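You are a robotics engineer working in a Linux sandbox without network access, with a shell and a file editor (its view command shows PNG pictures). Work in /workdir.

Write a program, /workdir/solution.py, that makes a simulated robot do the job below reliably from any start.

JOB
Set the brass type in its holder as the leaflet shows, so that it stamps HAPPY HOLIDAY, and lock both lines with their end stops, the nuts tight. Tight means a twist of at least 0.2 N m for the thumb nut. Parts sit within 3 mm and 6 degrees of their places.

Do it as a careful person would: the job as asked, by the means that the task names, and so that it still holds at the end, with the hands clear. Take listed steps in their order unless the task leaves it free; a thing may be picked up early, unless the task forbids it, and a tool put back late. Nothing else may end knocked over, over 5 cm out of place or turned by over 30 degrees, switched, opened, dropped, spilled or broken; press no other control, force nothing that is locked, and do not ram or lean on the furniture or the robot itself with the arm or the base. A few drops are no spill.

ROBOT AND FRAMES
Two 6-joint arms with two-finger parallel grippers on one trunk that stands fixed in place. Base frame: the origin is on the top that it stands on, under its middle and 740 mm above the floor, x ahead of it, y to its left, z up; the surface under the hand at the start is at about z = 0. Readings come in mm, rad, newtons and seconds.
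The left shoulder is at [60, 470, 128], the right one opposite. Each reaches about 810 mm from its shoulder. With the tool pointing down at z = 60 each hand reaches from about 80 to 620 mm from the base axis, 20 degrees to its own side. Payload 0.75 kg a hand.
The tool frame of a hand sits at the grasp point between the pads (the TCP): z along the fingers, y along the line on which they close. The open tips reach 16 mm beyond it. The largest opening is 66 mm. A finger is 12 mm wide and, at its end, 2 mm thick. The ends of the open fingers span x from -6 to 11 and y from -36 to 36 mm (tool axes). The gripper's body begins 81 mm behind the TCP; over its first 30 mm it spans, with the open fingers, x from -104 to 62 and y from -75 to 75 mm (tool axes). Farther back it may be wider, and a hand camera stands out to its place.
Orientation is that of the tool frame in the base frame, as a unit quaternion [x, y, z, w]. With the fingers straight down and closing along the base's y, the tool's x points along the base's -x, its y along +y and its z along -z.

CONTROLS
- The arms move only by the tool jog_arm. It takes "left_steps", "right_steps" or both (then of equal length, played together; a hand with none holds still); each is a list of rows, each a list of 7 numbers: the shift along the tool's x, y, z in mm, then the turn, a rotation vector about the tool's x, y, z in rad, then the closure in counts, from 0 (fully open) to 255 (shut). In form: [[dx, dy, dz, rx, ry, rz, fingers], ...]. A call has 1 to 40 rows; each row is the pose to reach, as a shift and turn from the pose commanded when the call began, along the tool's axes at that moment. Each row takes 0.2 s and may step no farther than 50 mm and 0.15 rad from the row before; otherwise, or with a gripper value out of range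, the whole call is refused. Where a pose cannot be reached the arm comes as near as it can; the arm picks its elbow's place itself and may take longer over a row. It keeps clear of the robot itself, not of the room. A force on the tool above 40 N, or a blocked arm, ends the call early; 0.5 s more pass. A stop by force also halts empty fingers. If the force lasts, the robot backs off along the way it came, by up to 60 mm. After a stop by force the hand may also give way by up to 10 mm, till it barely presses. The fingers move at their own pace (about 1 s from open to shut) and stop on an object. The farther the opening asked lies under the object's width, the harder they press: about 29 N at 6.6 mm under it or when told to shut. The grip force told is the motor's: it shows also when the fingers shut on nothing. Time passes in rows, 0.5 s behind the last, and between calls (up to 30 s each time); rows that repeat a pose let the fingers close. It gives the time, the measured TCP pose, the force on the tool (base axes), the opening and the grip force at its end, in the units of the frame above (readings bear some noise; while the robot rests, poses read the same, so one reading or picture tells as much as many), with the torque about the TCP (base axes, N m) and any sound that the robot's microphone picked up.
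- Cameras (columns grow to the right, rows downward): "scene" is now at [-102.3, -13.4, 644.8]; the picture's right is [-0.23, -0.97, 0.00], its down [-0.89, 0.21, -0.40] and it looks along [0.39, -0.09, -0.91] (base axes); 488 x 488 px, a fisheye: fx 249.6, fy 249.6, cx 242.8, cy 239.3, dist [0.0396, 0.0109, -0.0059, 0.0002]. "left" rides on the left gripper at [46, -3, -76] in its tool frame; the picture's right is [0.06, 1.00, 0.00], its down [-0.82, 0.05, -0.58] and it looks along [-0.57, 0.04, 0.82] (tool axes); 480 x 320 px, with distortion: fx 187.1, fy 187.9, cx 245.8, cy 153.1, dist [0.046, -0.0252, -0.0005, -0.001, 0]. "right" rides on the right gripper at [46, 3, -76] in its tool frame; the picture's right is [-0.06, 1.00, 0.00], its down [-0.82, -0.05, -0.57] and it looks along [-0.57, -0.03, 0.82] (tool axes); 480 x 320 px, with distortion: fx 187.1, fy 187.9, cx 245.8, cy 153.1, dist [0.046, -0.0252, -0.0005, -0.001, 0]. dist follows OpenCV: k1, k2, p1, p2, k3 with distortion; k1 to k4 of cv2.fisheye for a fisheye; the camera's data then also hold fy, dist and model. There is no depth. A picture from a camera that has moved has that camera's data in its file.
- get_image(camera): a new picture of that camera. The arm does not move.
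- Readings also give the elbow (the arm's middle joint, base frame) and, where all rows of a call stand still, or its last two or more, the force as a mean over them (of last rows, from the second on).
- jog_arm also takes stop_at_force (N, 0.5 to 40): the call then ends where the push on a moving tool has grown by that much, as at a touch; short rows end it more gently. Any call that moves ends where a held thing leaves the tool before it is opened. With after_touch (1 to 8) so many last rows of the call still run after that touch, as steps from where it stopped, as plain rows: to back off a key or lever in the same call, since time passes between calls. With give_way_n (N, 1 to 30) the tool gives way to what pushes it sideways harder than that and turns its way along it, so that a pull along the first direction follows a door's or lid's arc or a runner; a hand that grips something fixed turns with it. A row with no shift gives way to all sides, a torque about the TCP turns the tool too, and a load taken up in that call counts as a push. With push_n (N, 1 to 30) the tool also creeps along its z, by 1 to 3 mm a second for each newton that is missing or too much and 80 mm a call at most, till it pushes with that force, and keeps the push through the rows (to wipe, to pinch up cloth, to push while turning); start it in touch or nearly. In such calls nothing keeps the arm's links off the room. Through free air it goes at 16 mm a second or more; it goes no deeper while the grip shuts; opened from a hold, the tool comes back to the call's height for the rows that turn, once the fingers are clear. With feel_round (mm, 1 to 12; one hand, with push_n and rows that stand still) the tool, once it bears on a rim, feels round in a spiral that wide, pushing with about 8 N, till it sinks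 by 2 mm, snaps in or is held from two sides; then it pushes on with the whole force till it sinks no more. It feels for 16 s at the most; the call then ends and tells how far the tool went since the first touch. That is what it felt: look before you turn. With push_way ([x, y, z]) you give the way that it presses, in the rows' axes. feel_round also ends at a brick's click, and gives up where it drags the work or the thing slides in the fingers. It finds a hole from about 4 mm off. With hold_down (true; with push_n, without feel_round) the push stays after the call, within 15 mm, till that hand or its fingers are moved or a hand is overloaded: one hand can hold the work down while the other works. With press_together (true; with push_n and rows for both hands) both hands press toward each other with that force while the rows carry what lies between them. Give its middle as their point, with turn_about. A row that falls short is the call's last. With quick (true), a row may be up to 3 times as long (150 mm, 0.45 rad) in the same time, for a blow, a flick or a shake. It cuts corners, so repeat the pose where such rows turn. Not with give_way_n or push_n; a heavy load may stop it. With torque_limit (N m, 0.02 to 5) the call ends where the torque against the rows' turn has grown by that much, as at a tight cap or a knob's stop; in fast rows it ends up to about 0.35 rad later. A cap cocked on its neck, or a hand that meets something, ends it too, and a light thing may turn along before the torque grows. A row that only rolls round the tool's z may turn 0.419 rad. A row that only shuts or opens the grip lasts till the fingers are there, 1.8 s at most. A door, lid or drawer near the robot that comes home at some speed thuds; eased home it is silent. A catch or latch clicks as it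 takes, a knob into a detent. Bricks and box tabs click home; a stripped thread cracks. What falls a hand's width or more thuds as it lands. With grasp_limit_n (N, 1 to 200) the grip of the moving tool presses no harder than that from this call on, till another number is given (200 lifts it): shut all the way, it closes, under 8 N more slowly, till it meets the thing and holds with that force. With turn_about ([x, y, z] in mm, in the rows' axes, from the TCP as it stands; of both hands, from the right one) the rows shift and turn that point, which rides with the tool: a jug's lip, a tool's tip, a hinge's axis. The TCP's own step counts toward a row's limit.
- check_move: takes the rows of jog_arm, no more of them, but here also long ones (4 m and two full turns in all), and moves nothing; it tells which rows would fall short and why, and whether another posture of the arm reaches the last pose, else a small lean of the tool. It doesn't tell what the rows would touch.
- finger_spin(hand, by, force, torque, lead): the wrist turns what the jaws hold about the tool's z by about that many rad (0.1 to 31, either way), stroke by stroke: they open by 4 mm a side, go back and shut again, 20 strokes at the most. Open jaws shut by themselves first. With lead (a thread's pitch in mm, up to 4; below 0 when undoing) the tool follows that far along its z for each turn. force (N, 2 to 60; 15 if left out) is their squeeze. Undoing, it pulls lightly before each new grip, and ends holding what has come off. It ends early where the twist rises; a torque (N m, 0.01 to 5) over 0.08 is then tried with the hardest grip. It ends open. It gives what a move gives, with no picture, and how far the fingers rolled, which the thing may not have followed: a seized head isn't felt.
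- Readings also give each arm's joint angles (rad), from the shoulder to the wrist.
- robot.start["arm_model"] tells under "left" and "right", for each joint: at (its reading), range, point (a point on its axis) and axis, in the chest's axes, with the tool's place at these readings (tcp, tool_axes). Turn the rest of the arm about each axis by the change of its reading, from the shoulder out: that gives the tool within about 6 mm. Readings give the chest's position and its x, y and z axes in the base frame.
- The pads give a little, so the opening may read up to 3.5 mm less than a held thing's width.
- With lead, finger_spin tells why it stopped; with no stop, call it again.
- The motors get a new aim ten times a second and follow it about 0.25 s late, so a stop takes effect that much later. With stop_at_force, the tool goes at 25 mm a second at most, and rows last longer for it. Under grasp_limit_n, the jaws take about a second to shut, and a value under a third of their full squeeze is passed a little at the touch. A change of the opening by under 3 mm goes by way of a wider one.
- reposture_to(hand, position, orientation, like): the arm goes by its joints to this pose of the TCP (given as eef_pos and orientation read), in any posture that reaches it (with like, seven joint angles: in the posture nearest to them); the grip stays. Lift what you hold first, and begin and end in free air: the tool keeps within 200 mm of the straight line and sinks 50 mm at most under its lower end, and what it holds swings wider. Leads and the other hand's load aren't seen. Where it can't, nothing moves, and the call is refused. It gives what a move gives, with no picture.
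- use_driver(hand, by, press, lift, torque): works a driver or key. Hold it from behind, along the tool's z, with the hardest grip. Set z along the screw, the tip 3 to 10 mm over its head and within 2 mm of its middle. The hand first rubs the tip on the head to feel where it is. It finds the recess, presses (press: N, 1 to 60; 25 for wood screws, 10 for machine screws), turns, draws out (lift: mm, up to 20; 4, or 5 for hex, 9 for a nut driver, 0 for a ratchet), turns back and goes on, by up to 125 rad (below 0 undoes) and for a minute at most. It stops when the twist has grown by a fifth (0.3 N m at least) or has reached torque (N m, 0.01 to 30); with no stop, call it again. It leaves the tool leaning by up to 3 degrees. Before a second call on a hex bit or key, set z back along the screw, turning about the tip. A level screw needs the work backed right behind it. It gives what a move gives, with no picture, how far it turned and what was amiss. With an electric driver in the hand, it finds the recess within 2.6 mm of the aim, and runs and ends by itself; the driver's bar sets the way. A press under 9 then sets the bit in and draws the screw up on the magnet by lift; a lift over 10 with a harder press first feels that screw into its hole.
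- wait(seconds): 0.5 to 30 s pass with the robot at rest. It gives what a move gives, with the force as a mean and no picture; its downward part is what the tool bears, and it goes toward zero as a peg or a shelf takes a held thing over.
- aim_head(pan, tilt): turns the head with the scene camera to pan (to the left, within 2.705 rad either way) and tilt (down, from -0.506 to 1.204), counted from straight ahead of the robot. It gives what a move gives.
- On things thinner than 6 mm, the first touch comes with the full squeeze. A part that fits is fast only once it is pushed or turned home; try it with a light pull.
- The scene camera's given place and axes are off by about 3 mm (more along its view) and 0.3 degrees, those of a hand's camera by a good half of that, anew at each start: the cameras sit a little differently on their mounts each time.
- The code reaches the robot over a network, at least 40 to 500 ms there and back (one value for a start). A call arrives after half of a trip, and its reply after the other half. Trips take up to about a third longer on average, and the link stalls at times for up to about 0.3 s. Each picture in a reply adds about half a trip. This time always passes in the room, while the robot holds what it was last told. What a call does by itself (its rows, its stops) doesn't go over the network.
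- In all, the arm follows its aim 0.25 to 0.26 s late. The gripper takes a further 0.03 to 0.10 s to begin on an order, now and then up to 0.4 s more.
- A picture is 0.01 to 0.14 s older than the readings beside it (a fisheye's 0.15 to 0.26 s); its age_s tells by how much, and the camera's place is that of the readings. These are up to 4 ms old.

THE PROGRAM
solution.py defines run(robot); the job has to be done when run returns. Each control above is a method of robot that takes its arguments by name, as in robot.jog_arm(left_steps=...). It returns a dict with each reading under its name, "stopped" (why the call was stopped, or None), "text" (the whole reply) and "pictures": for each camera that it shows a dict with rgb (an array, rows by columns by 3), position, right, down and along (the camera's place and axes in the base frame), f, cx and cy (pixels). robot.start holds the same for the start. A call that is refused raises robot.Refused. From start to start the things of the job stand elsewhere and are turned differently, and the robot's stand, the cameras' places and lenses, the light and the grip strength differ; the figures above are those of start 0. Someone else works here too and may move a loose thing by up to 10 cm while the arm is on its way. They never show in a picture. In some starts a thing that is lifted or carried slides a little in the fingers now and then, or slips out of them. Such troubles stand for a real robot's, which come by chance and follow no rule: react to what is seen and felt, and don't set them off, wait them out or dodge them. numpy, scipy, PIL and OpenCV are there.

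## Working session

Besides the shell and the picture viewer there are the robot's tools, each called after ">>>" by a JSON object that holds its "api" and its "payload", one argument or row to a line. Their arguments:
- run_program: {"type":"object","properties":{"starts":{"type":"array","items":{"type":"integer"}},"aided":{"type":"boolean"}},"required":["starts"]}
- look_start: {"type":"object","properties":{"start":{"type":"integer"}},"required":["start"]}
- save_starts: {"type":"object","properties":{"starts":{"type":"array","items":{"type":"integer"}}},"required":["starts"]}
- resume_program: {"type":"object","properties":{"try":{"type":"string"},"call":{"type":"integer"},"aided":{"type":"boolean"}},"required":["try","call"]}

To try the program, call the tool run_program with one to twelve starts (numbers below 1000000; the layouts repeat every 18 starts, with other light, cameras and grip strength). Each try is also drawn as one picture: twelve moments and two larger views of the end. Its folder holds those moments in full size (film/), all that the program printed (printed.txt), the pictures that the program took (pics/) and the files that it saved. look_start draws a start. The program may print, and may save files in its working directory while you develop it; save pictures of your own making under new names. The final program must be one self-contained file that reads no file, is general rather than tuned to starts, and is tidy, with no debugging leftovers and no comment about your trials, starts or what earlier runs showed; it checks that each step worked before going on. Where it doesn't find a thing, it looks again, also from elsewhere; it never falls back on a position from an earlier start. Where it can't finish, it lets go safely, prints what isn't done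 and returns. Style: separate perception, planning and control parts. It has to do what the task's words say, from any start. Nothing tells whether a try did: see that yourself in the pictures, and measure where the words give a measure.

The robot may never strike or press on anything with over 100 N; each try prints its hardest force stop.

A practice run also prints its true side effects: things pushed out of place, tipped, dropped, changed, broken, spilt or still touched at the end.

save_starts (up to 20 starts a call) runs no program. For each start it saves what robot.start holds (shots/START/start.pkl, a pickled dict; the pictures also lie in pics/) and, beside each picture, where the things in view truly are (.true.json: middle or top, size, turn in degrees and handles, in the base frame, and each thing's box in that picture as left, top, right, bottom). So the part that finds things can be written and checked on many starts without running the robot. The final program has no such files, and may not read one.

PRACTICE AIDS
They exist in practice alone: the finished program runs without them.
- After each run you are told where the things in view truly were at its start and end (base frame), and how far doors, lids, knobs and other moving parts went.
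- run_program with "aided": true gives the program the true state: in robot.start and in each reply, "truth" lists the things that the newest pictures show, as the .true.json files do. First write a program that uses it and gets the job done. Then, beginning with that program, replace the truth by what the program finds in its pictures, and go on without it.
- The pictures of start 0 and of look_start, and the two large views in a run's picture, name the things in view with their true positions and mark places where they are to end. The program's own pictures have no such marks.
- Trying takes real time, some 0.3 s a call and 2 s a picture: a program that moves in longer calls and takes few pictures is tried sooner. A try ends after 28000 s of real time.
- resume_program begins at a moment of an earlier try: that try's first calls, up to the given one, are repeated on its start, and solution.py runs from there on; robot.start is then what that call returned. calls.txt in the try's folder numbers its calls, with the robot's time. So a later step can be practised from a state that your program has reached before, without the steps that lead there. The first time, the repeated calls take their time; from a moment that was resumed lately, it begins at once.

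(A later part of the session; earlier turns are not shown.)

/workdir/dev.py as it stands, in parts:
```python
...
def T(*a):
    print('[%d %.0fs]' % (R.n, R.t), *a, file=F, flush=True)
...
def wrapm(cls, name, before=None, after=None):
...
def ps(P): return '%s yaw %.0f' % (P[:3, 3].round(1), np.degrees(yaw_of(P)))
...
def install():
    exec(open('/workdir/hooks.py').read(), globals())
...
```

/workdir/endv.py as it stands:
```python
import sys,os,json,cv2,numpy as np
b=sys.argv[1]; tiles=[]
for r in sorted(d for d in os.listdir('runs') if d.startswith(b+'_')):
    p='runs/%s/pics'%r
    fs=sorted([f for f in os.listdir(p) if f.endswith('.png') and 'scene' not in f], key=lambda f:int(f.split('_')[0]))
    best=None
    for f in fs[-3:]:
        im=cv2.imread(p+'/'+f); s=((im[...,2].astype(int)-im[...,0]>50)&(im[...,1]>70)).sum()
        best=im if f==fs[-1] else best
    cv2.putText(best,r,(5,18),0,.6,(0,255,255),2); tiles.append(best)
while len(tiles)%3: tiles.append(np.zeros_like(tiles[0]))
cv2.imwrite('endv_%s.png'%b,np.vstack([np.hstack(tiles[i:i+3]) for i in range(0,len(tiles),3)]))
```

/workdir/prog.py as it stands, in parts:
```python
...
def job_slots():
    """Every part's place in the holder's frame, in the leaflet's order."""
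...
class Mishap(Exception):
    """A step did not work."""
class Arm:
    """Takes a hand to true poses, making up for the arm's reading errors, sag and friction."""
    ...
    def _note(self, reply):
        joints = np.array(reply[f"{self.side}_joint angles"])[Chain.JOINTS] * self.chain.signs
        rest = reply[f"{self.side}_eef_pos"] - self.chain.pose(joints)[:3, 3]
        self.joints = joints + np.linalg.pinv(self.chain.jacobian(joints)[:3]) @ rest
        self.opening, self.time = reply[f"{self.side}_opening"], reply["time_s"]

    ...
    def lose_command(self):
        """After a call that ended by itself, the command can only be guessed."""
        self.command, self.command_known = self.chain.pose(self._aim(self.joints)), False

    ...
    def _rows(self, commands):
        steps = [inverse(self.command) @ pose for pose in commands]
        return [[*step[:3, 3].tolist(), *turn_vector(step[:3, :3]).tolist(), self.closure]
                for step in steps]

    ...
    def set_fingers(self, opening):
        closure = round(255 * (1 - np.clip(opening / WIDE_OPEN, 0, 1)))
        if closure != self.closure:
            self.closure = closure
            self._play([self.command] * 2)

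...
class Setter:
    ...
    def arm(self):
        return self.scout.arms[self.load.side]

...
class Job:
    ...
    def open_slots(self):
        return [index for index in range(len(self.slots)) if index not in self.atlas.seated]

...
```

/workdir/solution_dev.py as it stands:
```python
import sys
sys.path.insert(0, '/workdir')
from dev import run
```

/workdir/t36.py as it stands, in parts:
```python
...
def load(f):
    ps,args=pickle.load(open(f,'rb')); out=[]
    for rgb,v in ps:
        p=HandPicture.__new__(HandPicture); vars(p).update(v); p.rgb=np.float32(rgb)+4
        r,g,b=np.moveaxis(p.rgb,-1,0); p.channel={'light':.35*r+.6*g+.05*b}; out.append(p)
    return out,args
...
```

View /workdir/m1.png

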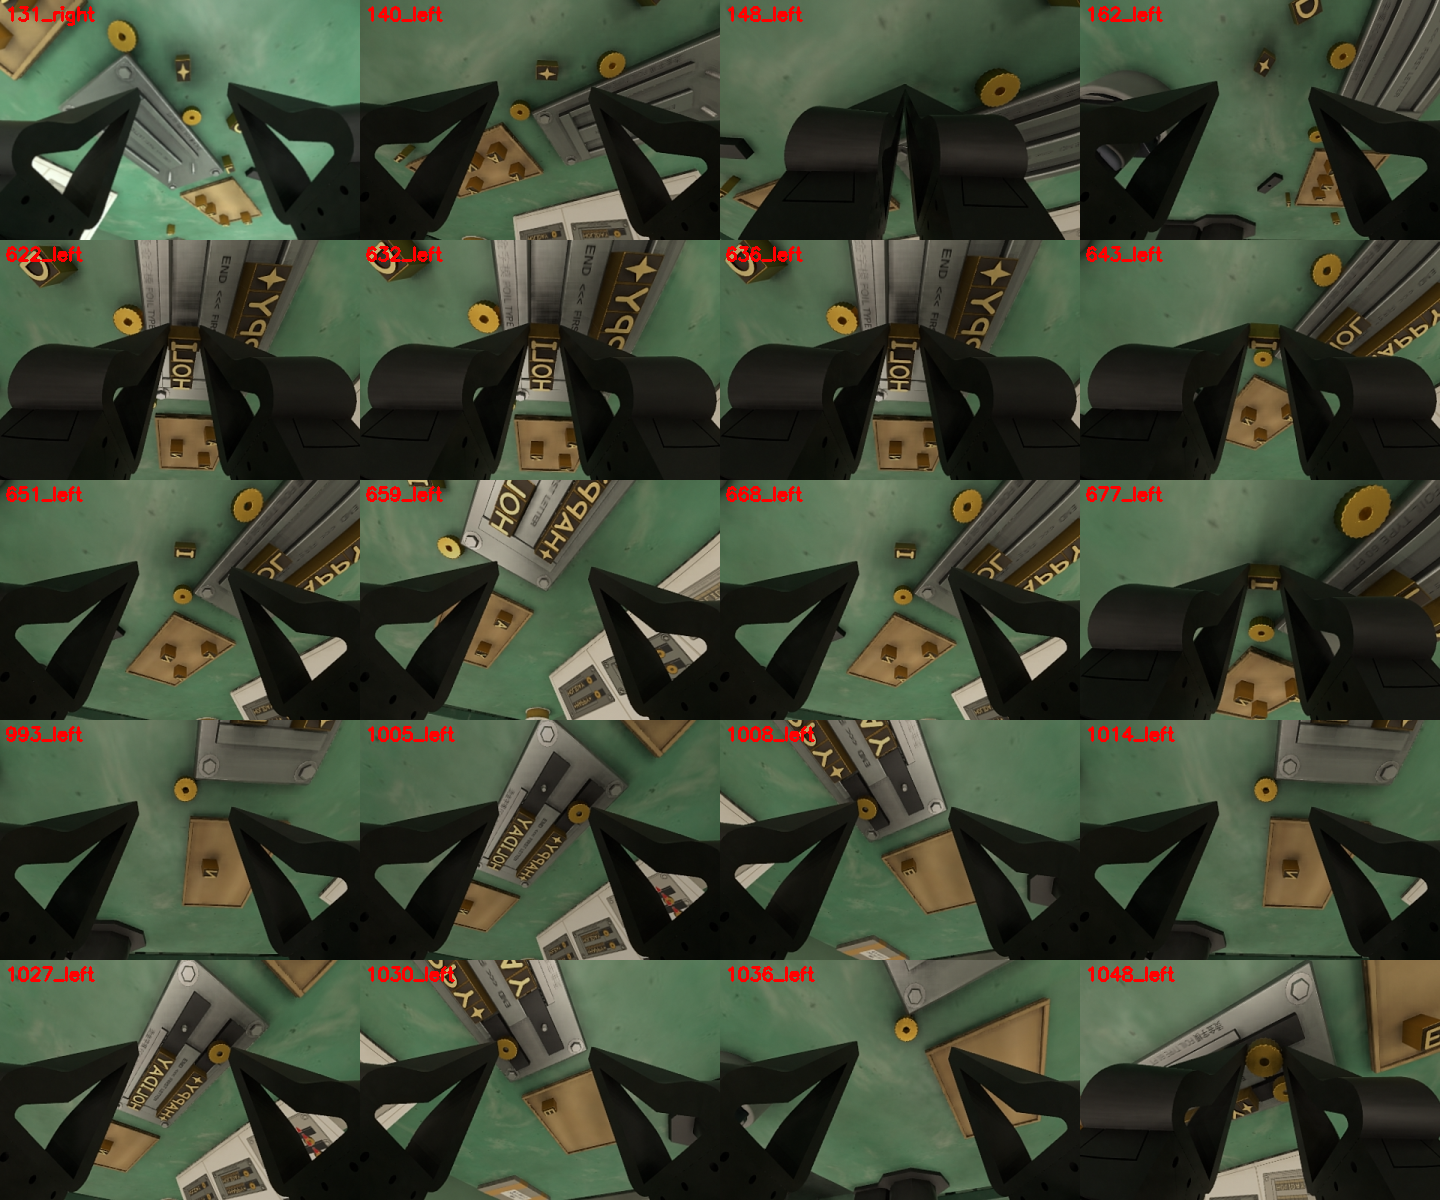

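```bash
cd /workdir
cp prog.py final_023.py
cat >> x_drop.py <<'E'

def slip_test(job, seed, p=0.6, first=0, again=1):
    rng=np.random.default_rng(seed); prog.TIME_ALLOWED=20000
    if first: job.slots=job_slots()[first:]; job.tries=[0]*len(job.slots)
    left={i: again if rng.random()<p or s.kind in ('stop','nut') else 0 for i,s in enumerate(job.slots)}
    armed=[False]; play=Arm._play
    def picked(ok,c,*a,**k):
        i=job.open_slots()[0]
        armed[0]=bool(ok and left[i] and job.setter.load.part.kind==job.slots[i].kind and (a[1].final or rng.random()<.5))
    wrapm(Setter,'pick',after=picked)
    def _play(arm,commands):
        if not (armed[0] and job.setter.load and len(commands)>12): return play(arm,commands)
        armed[0]=False; left[job.open_slots()[0]]-=1
        k=int(rng.integers(6,12) if rng.random()<.65 else rng.integers(12,30)); k=min(k,len(commands)-3)
        rows=arm._rows(commands[:k+3])
        while np.linalg.norm(rows[-1][3:6])>2.5 or any(np.linalg.norm(np.subtract(a[3:6],b[3:6]))>1 for a,b in zip(rows,rows[1:])): rows.pop()
        for r in rows[-3:]: r[6]=60
        rep=arm.robot.jog_arm(**{arm.side+'_steps':rows}); arm._note(rep); arm.command=commands[len(rows)-1]; arm.closure=60
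        T('DROP',job.setter.load.part.kind,'row',len(rows)-3,ps(arm.pose))
        if not rep['stopped']: arm.set_fingers(0)
        arm.closure=255; arm.lose_command(); raise Mishap('test slip')
    Arm._play=_play
E
python3 - <<'E'
import json
p={str(s):"slip_test(job,%d)"%s for s in range(66,75)}
p.update({str(s):"slip_test(job,%d,1,14,3)"%s for s in range(75,78)})
json.dump(p,open('/workdir/plan.json','w'))
E
echo 5400 > cap.txt; cp solution_dev.py solution.py; python3 -c "import dev,io,os; dev.F=io.StringIO(); os.chdir('runs/021_start42'); dev.install(); print('ok')"; cat src/5_plan.py
```

```text
ok
# =============================================================================
# Planning: what is in the way
# =============================================================================

FINGERS_TO_BASE = 100.0  # the least that the robot keeps between them and their arm's axis


class Room:
    """All that the hand must keep clear of, as upright boxes with rounded corners.

    With some slack, the fingers may nudge loose parts by so much.
    """

    def __init__(self, atlas, without=None, slack=0.0):
        self.atlas = atlas
        holder, table = atlas.holder.pose, atlas.table
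        solids = [(frame(), (5000, 5000), 0),
                  (holder @ frame((PLATE_MIDDLE, 0, PLATE_TOP)), PLATE_SIZE, 0.5),
                  (holder @ frame((15 - (RAIL_LENGTH + 15) / 2, 0, RAIL_TOP)),
                   (RAIL_LENGTH + 15, 90), 0)]
        solids += [(holder @ frame((STUD_X, y, STUD_TOP)), (0, 0), 3) for _, y in LINES]
        solids += [(holder @ frame((x, y, RAIL_TOP)), (0, 0), 8)
                   for x in BOLT_X for y in (-BOLT_Y, BOLT_Y)]
        for pose, (length, width) in table.trays:
            solids.append((raised(pose, TRAY_FLOOR), (length, width), 0))
            for sign in (-1, 1):
                solids += [(pose @ frame((sign * (length / 2 - 3), 0, TRAY_RIM)), (0, width), 6),
                           (pose @ frame((0, sign * (width / 2 - 3), TRAY_RIM)), (length, 0), 6)]
        if atlas.leaflet is not None:
            slope = LEAFLET_HEIGHT / np.cos(LEAFLET_LEAN)
            face = atlas.leaflet @ frame(rotation=rot("y", LEAFLET_LEAN - np.pi / 2))
            solids.append((face @ frame((slope / 2, 0, 8)), (slope + 10, LEAFLET_WIDTH), 15))
            wall = atlas.leaflet[0, 3] + LEAFLET_TO_WALL
            solids.append((frame((wall + 500, 0, 1000)), (1000, 5000), 0))
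        solids += [(raised(pose, BYSTANDER_HEIGHT), size, 5) for pose, size in table.bystanders]
        solids += [(frame((x, y, top)), (0, 0), radius) for x, y, top, radius in ROBOT_BODY]
        for part in atlas.known():
            give = slack * (part in atlas.parts)
            if part is not without:
                solids.append((part.pose, (0, 0), 13 - give) if part.kind == "nut" else
                              (part.pose, np.subtract(part.size[:2], 2 * give).clip(0), 0))
        solids += [(hint.pose, np.subtract(hint.size[:2], 2 * slack), 4)
                   for hint in atlas.unexplained()]
        self.poses = np.array([inverse(pose)[:3] for pose, _, _ in solids])
        self.half = np.array([size for _, size, _ in solids], float)[:, :, None] / 2
        self.radius = np.array([radius for _, _, radius in solids], float)[:, None]

    def admits(self, side, tool, opening, margin=0.0):
        """Whether an arm can take a pose with ease, and with room for its hand and forearm.

        A margin below zero is for going on with a plan that has shifted a little.
        """
        chain = self.atlas.chains[side]
        joints = chain.joints(tool)
        if not chain.at_ease(joints - self.atlas.offsets(side), lenient=margin < 0):
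            return False
        outline = hand_outline(opening)
        hand = carry(tool, outline[:, :3])
        if apart(hand[outline[:, 2] > -50].T, chain.shoulder).min() < FINGERS_TO_BASE:
            return False
        forearm = np.linspace(*chain.links(joints)[1][2:4], 8)
        points = np.vstack([hand, forearm])
        local = self.poses[:, :, :3] @ points.T + self.poses[:, :, 3:]
        beside = np.linalg.norm(np.maximum(np.abs(local[:, :2]) - self.half, 0), axis=1)
        clearance = np.maximum(beside - self.radius, local[:, 2]).min(0)
        return bool(np.all(clearance > np.r_[outline[:, 3], [40] * len(forearm)] + margin))


# =============================================================================
# Planning: routes, views, grasps and moves
# =============================================================================

TRAVEL_HEIGHT, WIDE_OPEN, CLEAR_OF_NUT = 85.0, 66.0, 37.0

Slot = namedtuple("Slot", "kind place")
Way = namedtuple("Way", "turn tilt shift")
Grasp = namedtuple("Grasp", "hold width gap way cost rough")
Move = namedtuple("Move", "side part start grasp goal final slack", defaults=[0.0])


def job_slots():
    """Every part's place in the holder's frame, in the leaflet's order."""
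    slots = []
    for text, y in LINES:
        widths = np.array([TYPE_WIDTH[sign] for sign in text])
        slots += [Slot(sign, frame((x, y, PLATE_TOP + SIZE[sign][2])))
                  for sign, x in zip(text, widths / 2 - widths.cumsum())]
    for kind, under in (("stop", 0), ("nut", SIZE["stop"][2])):
        slots += [Slot(kind, frame((STUD_X, y, PLATE_TOP + under + SIZE[kind][2])))
                  for _, y in LINES]
    return slots


def pointing_down(yaw, tilt=0.0):
    return rot("z", yaw) @ rot("y", np.pi + tilt)


def drawn_up(tool, height):
    """A hand goes straight up, but backs off along its own axis beside an arm's base."""
    if is_beside_base(tool[:3, 3]):
        return tool @ frame((0, 0, height / tool[2, 2]))
    return raised(tool, height)


def aloft(tool):
    return drawn_up(tool, max(0.0, TRAVEL_HEIGHT - tool[2, 3]))


def straight(start, goal, step):
    """Poses along a line, after the start and up to the goal."""
    shift, turn = goal[:3, 3] - start[:3, 3], turn_vector(goal[:3, :3] @ start[:3, :3].T)
    count = int(max(np.linalg.norm(shift) / step, np.linalg.norm(turn) / 0.1)) + 1
    return [frame(start[:3, 3] + share * shift, turn_matrix(share * turn) @ start[:3, :3])
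            for share in np.arange(1, count + 1) / count]


def tool_pose(part_pose, grasp):
    return part_pose @ inverse(grasp.hold)


def squeezed(hold, planned):
    """A part's pose in the tool once the fingers have centred and squared it."""
    turn = turn_vector(hold[:3, :3] @ planned[:3, :3].T)
    return frame((hold[0, 3], planned[1, 3], hold[2, 3]), rot("y", turn[1]) @ planned[:3, :3])


def make_grasp(part, turn, tilt, depth, gap, shift=(0.0, 0.0), cost=0.0):
    """A pinch at some depth under a part's top, shifted from its middle; angles in degrees.

    It is rough if it does not tell well how the part will lie between the fingers.
    """
    pinch = PINCH * (part.kind != "nut", 1, 1)
    tool = frame((*shift, -depth), pointing_down(*np.radians([turn, tilt]))) @ frame(-pinch)
    width = part.size[0] if part.kind == "nut" else np.abs(tool[:2, 1]) @ part.size[:2]
    rough = part.posture == "lying" or (part.kind != "nut" and turn % 90 != 0)
    cost += abs(tilt) / 12 + 0.1 * (7 - gap) ** 2
    return Grasp(inverse(tool), width, gap, Way(turn, tilt, shift), cost, rough)


def grasps(part):
    """The ways to take a part from above, the best first."""
    turns = {"nut": range(0, 360, 30), "stop": (0, 180)}.get(part.kind, (0, 90, 180, 270))
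    deepest = min(8.5, part.size[2] - 6)
    found = []
    for turn, tilt, shallower, gap, off_middle in itertools.product(
            turns, (0, -12, 12, -24, 24, -36, 36), (0, 1.5, 3), (7, 4, 2.5),
            (0, -22, 22) if part.kind == "stop" else (0,)):
        off_neighbour = min(0, part.size[0] / 2 - 8.5) * (turn % 180 == 0)
        found.append(make_grasp(part, turn, tilt, deepest - shallower, gap,
                                (off_middle + off_neighbour, 0), shallower + abs(off_middle) / 10))
    return sorted(found, key=lambda grasp: grasp.cost)


def reaching_grasps(part):
    """The ways to take a part beside an arm's base, leaning toward that: squarely, else not."""
    outward = from_arm_base(part.state)[1] - part.state[3]
    turn, deepest = np.degrees(outward), min(8.5, part.size[2] - 6)
    ways = [(90 * round(turn / 90), tilt, 0) for tilt in (24, 36)]
    ways += [(turn, tilt, short) for tilt in (36, 24, 12) for short in (0, 4, 8)]
    return [make_grasp(part, turn, tilt, deepest - shallower, gap,
                       tuple(rot("z", outward)[:2, 0] * short))
            for turn, tilt, short in ways for shallower in (0, 1.5, 3) for gap in (7, 4)]


def tipping_grasps(part):
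    """The ways to take a lying block whose x points to its glyph, leaning so as to turn it up."""
    depth = part.size[2] - np.clip(part.size[2] / 2, 9.3, 10.5)
    return [make_grasp(part, turn, tilt, depth, gap) for gap in (7, 4)
            for turn, tilt in ((0, 36), (180, -42), (0, 28), (180, -34))]


class Planner:
    """Chooses where the hands go, given all that the Atlas knows."""

    def __init__(self, atlas):
        self.atlas, self.chains = atlas, atlas.chains

    def parking(self, side):
        """A pose high up at the arm's own side, out of the other arm's way and of the view."""
        shoulder = self.chains[side].shoulder
        yaw = np.sign(shoulder[1]) * 1.1
        return frame((*(shoulder + rot("z", yaw) @ (210, 0, 0))[:2], 250), pointing_down(yaw))

    def drawn_in(self, side, tool, radius, height):
        """A pose brought nearer to the shoulder and higher, but not turned."""
        shoulder = self.chains[side].shoulder
        out = (tool[:3, 3] - shoulder)[:2]
        out *= min(1, radius / np.linalg.norm(out))
        return frame((*(shoulder[:2] + out), max(height, tool[2, 3])), tool[:3, :3])

    def _swing(self, side, start, goal):
        """Poses for which the joints turn evenly and the height changes evenly."""
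        chain = self.chains[side]
        first, last = chain.joints(start), chain.joints(goal)
        turn = np.abs(last - first)
        count = int(max(np.linalg.norm(goal[:3, 3] - start[:3, 3]) / 28,
                        turn[0] / 0.06, (turn[0] + turn[3] + turn[5]) / 0.12, turn[4] / 0.1) + 0.99)
        path = []
        for share in np.arange(1, count + 1) / max(count, 1):
            path.append(chain.pose(first + share * (last - first)))
            path[-1][2, 3] = start[2, 3] + share * (goal[2, 3] - start[2, 3])
        return path

    def routes(self, side, start, goal, opening, margins=(20, 0, -3)):
        """Paths that lead up, across and down from one pose to another, the roomiest first."""
        room, up, over = Room(self.atlas), aloft(start), aloft(goal)
        detours, offered = ((700, 0), (480, 115), (400, 140), (320, 170), (250, 220)), set()
        for margin, detour in itertools.product(margins, detours):
            stations = [up, *(self.drawn_in(side, end, *detour) for end in (up, over)), over]
            across = sum((self._swing(side, *leg) for leg in itertools.pairwise(stations)), [])
            away = [min(apart(pose[:3, 3], end[:3, 3]) for end in (up, over)) for pose in across]
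            if detour not in offered and all(
                    room.admits(side, pose, opening, min(margin, 0.12 * distance))
                    for pose, distance in zip(across, away)):
                offered.add(detour)
                yield straight(start, up, 12) + across + straight(over, goal, 12)

    def retreat(self, side, start):
        """Poses that lead up, straight back toward the shoulder, and round to the parking pose."""
        up = aloft(start)
        back = self.drawn_in(side, up, 260, 220)
        return (straight(start, up, 12) + straight(up, back, 28)
                + self._swing(side, back, self.parking(side)))

    def practice_point(self, side):
        """The middle of a group of things that an arm reaches with ease."""
        points = np.array([hint.state[:3] for hint in self.atlas.hints if hint.kind == "block"])
        near = np.linalg.norm(points[:, None] - points, axis=-1) < 95
        reach = np.linalg.norm((points - self.chains[side].shoulder)[:, :2], axis=1)
        best = np.argmax(near.sum(1) - np.maximum(np.abs(reach - 370) - 70, 0) / 30)
        return points[near[best]].mean(0)

    def strain(self, side, tool):
        """A cost that grows toward full stretch and toward the end of the wrist's roll."""
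        joints = self.chains[side].joints(tool)
        return max(0, 1.4 - joints[2]) + 0.15 * joints[5] ** 2

    def views(self, point, sides=SIDES, earlier=(), yaws=range(0, 360, 30),
              tilts=(0, -15, 15, -30, 30), aim=(0, 0, 68), margin=3.0):
        """Poses that put a point at `aim` in the tool's frame, unlike earlier ones if they can."""
        room, found = Room(self.atlas), []
        for side, yaw, tilt in itertools.product(sides, yaws, tilts):
            tool = frame(point, pointing_down(*np.radians([yaw, tilt]))) @ inverse(frame(aim))
            novelty = min([2.0] + [np.linalg.norm(turn_vector(tool[:3, :3] @ pose[:3, :3].T))
                                   for pose in earlier])
            found.append((self.strain(side, tool) + abs(tilt) / 40 - 1.5 * novelty, side, tool))
        return ((side, tool) for _, side, tool in sorted(found, key=lambda view: view[0])
                if room.admits(side, tool, WIDE_OPEN, margin))

    def on_nut(self, side, slot):
        """The tool's pose on a nut that is right down, with the wrist's roll at its middle."""
        top = (self.atlas.holder.pose @ slot.place)[:3, 3]
        tool = frame(top + (0, 0, FINGERTIP - SIZE["nut"][2] + 2), pointing_down(0))
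        return tool @ level(0, 0, 0, -self.chains[side].joints(tool)[5])

    def stroke(self, side, tool):
        """The least and the greatest roll of the wrist to which a hand can turn where it is."""
        room, rolls = Room(self.atlas), np.linspace(-2.7, 2.7, 55)
        free = [room.admits(side, tool @ level(0, 0, 0, roll), CLEAR_OF_NUT) for roll in rolls]
        runs = [[roll for roll, _ in run] for is_free, run in
                itertools.groupby(zip(rolls, free), key=lambda pair: pair[1]) if is_free]
        longest = max(runs, key=len, default=[0.0])
        return longest[0], longest[-1]

    @staticmethod
    def can_grasp(room, side, pose, grasp, margin=0.0):
        tool = tool_pose(pose, grasp)
        return (room.admits(side, tool, grasp.width + 2 * grasp.gap, margin)
                and room.admits(side, aloft(tool), WIDE_OPEN, margin))

    def _grips(self, room, pose, choice):
        """Each way in which a hand can take a part, with the best depth and gap for it."""
        taken = set()
        for grasp, side in itertools.product(choice, SIDES):
            if (side, grasp.way) not in taken and self.can_grasp(room, side, pose, grasp):
                taken.add((side, grasp.way))
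                yield side, grasp

    def moves(self, parts, slot, to_slot=True):
        """Moves that bring one of these parts to a slot, or else nearer to it; the best first."""
        rooms = {part: Room(self.atlas, part) for part in parts}
        standing = [part for part in parts if part.posture == "standing"]
        lying = [part for part in parts if part not in standing]
        direct = [move for part in standing * to_slot
                  for move in self._direct(rooms[part], part, part.pose, slot)]
        found = itertools.chain(sorted(direct, key=self._cost),
                                *(self._relays(rooms[part], part, slot) for part in standing),
                                *(self._rightings(rooms[part], part) for part in lying
                                  if not is_beside_base(part.state)),
                                *(self._relays(rooms[part], part, slot) for part in lying))
        return filter(self._has_routes, found)

    def nudging_moves(self, parts, slot):
        """Moves to a bare spot for which the fingers must get in between a part and others."""
        for slack, part in itertools.product((3.0, 6.0), parts):
            for move in self._relays(Room(self.atlas, part, slack), part, slot):
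                if self._has_routes(move):
                    yield move._replace(grasp=move.grasp._replace(rough=True), slack=slack)

    def _has_routes(self, move):
        start, goal = (aloft(tool_pose(pose, move.grasp)) for pose in (move.start, move.goal))
        legs = ((self.parking(move.side), start, WIDE_OPEN), (start, goal, move.grasp.width))
        return all(any(self.routes(move.side, *leg, margins=(0,))) for leg in legs)

    def _cost(self, move):
        return move.grasp.cost + sum(self.strain(move.side, tool_pose(pose, move.grasp))
                                     for pose in (move.start, move.goal))

    def _direct(self, room, part, pose, slot, most=np.inf):
        """Moves from a pose into the slot."""
        goal = self.atlas.holder.pose @ slot.place
        choice = [grasp for grasp in grasps(part)
                  if grasp.cost < most and self._suits_slot(part.kind, grasp)]
        goal_turns = np.arange(0, 2 * np.pi, np.pi / 3) if part.kind == "nut" else (0,)
        for start_turn in (0, np.pi) if part.kind in SAME_WHEN_TURNED else (0,):
            start = pose @ level(0, 0, 0, start_turn)
            for side, grasp in self._grips(room, start, choice):
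                end = min((goal @ level(0, 0, 0, turn) for turn in goal_turns),
                          key=lambda end: self.strain(side, tool_pose(end, grasp)))
                if self.can_grasp(room, side, end, grasp._replace(gap=3)):
                    yield Move(side, part, start, grasp, end, True)

    @staticmethod
    def _suits_slot(kind, grasp):
        """Type and stops are set held across the channel, leaning away from the bar if at all."""
        tool = inverse(grasp.hold)
        if kind == "nut":
            return grasp.way.tilt == 0
        return abs(tool[1, 1]) > 0.9 and -0.01 < tool[0, 2] < 0.45 and abs(tool[0, 3]) < 15

    def is_free(self, part, spot):
        """Whether a part has room on a spot, as far as other loose things go."""
        return all(apart(spot, other.state) > (part.size[0] + other.size[0]) / 2 + 22
                   for other in self.atlas.parts + self.atlas.unexplained() if other is not part)

    def _spots(self, part, near):
        """Bare places of the table, the nearest to a point first, well spread."""
        chosen = []
        for spot in sorted(self.atlas.table.bare_spots(58 if part.kind == "stop" else 42),
                           key=lambda spot: apart(spot, near)):
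            if all(apart(spot, other) > 50 for other in chosen) and self.is_free(part, spot):
                chosen.append(spot)
                if len(chosen) == 14:
                    break
        return chosen

    def hiding_places(self):
        """Points that cover the table as far as the arms reach."""
        points = (grid(330, 550, 110) + (230, 0, 15)).reshape(-1, 3)
        return [point for point in points
                if TableView.in_reach(point) and not self.atlas.is_printed(frame(point))]

    def _rests(self, room, side, grasp, spots, posed, suits=lambda goal: True):
        """For each spot, the easiest pose in which a hand can put a part there."""
        for spot in spots:
            goals = sorted((level(*spot, 0, yaw) @ posed for yaw in np.radians(range(0, 360, 30))),
                           key=lambda goal: self.strain(side, tool_pose(goal, grasp)))
            yield from itertools.islice((goal for goal in goals if self.can_grasp(
                room, side, goal, grasp) and suits(goal)), 1)

    def aside(self, side, part, grasp, near):
        """Poses on bare spots in which a held part can be put down as it was."""
        return self._rests(Room(self.atlas), side, grasp, self._spots(part, near),
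                           frame((0, 0, part.size[2])))

    def _relays(self, room, part, slot):
        """Moves to a bare spot from which the part can be taken further."""
        def leads_on(most, pose):
            if part.posture == "standing":
                return any(self._direct(room, part, pose, slot, most))
            return any(self._grips(room, pose, tipping_grasps(part)[:2]))

        reaching = is_beside_base(part.state) and part.kind != "stop"
        choice = reaching_grasps(part) if reaching else grasps(part)
        grips = list(itertools.islice(self._grips(room, part.pose, choice), 10))
        spots = self._spots(part, (self.atlas.holder.pose @ slot.place)[:3, 3])
        for most, (side, grasp) in itertools.product((0.5, 3.0), grips):
            goals = self._rests(room, side, grasp, spots, frame((0, 0, part.size[2])),
                                functools.partial(leads_on, most))
            for goal in itertools.islice(goals, 3):
                yield Move(side, part, part.pose, grasp, goal, False)

    def _rightings(self, room, part):
        """Moves that turn a lying block up, so far that it falls on its foot when let go.

        A stop is only put on a bare spot.
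        """
        length, _, height = part.size
        spots = self._spots(part, part.state)
        choice, posed = grasps(part), frame((0, 0, height))
        if part.kind == "block":
            choice = tipping_grasps(part)
            posed = (frame((0, 0, max(1, 9 - length / 2)), rot("y", np.radians(-80)))
                     @ frame((length / 2, 0, height)))
        for side, grasp in self._grips(room, part.pose, choice):
            for goal in itertools.islice(self._rests(room, side, grasp, spots, posed), 3):
                yield Move(side, part, part.pose, grasp, goal, False)
```

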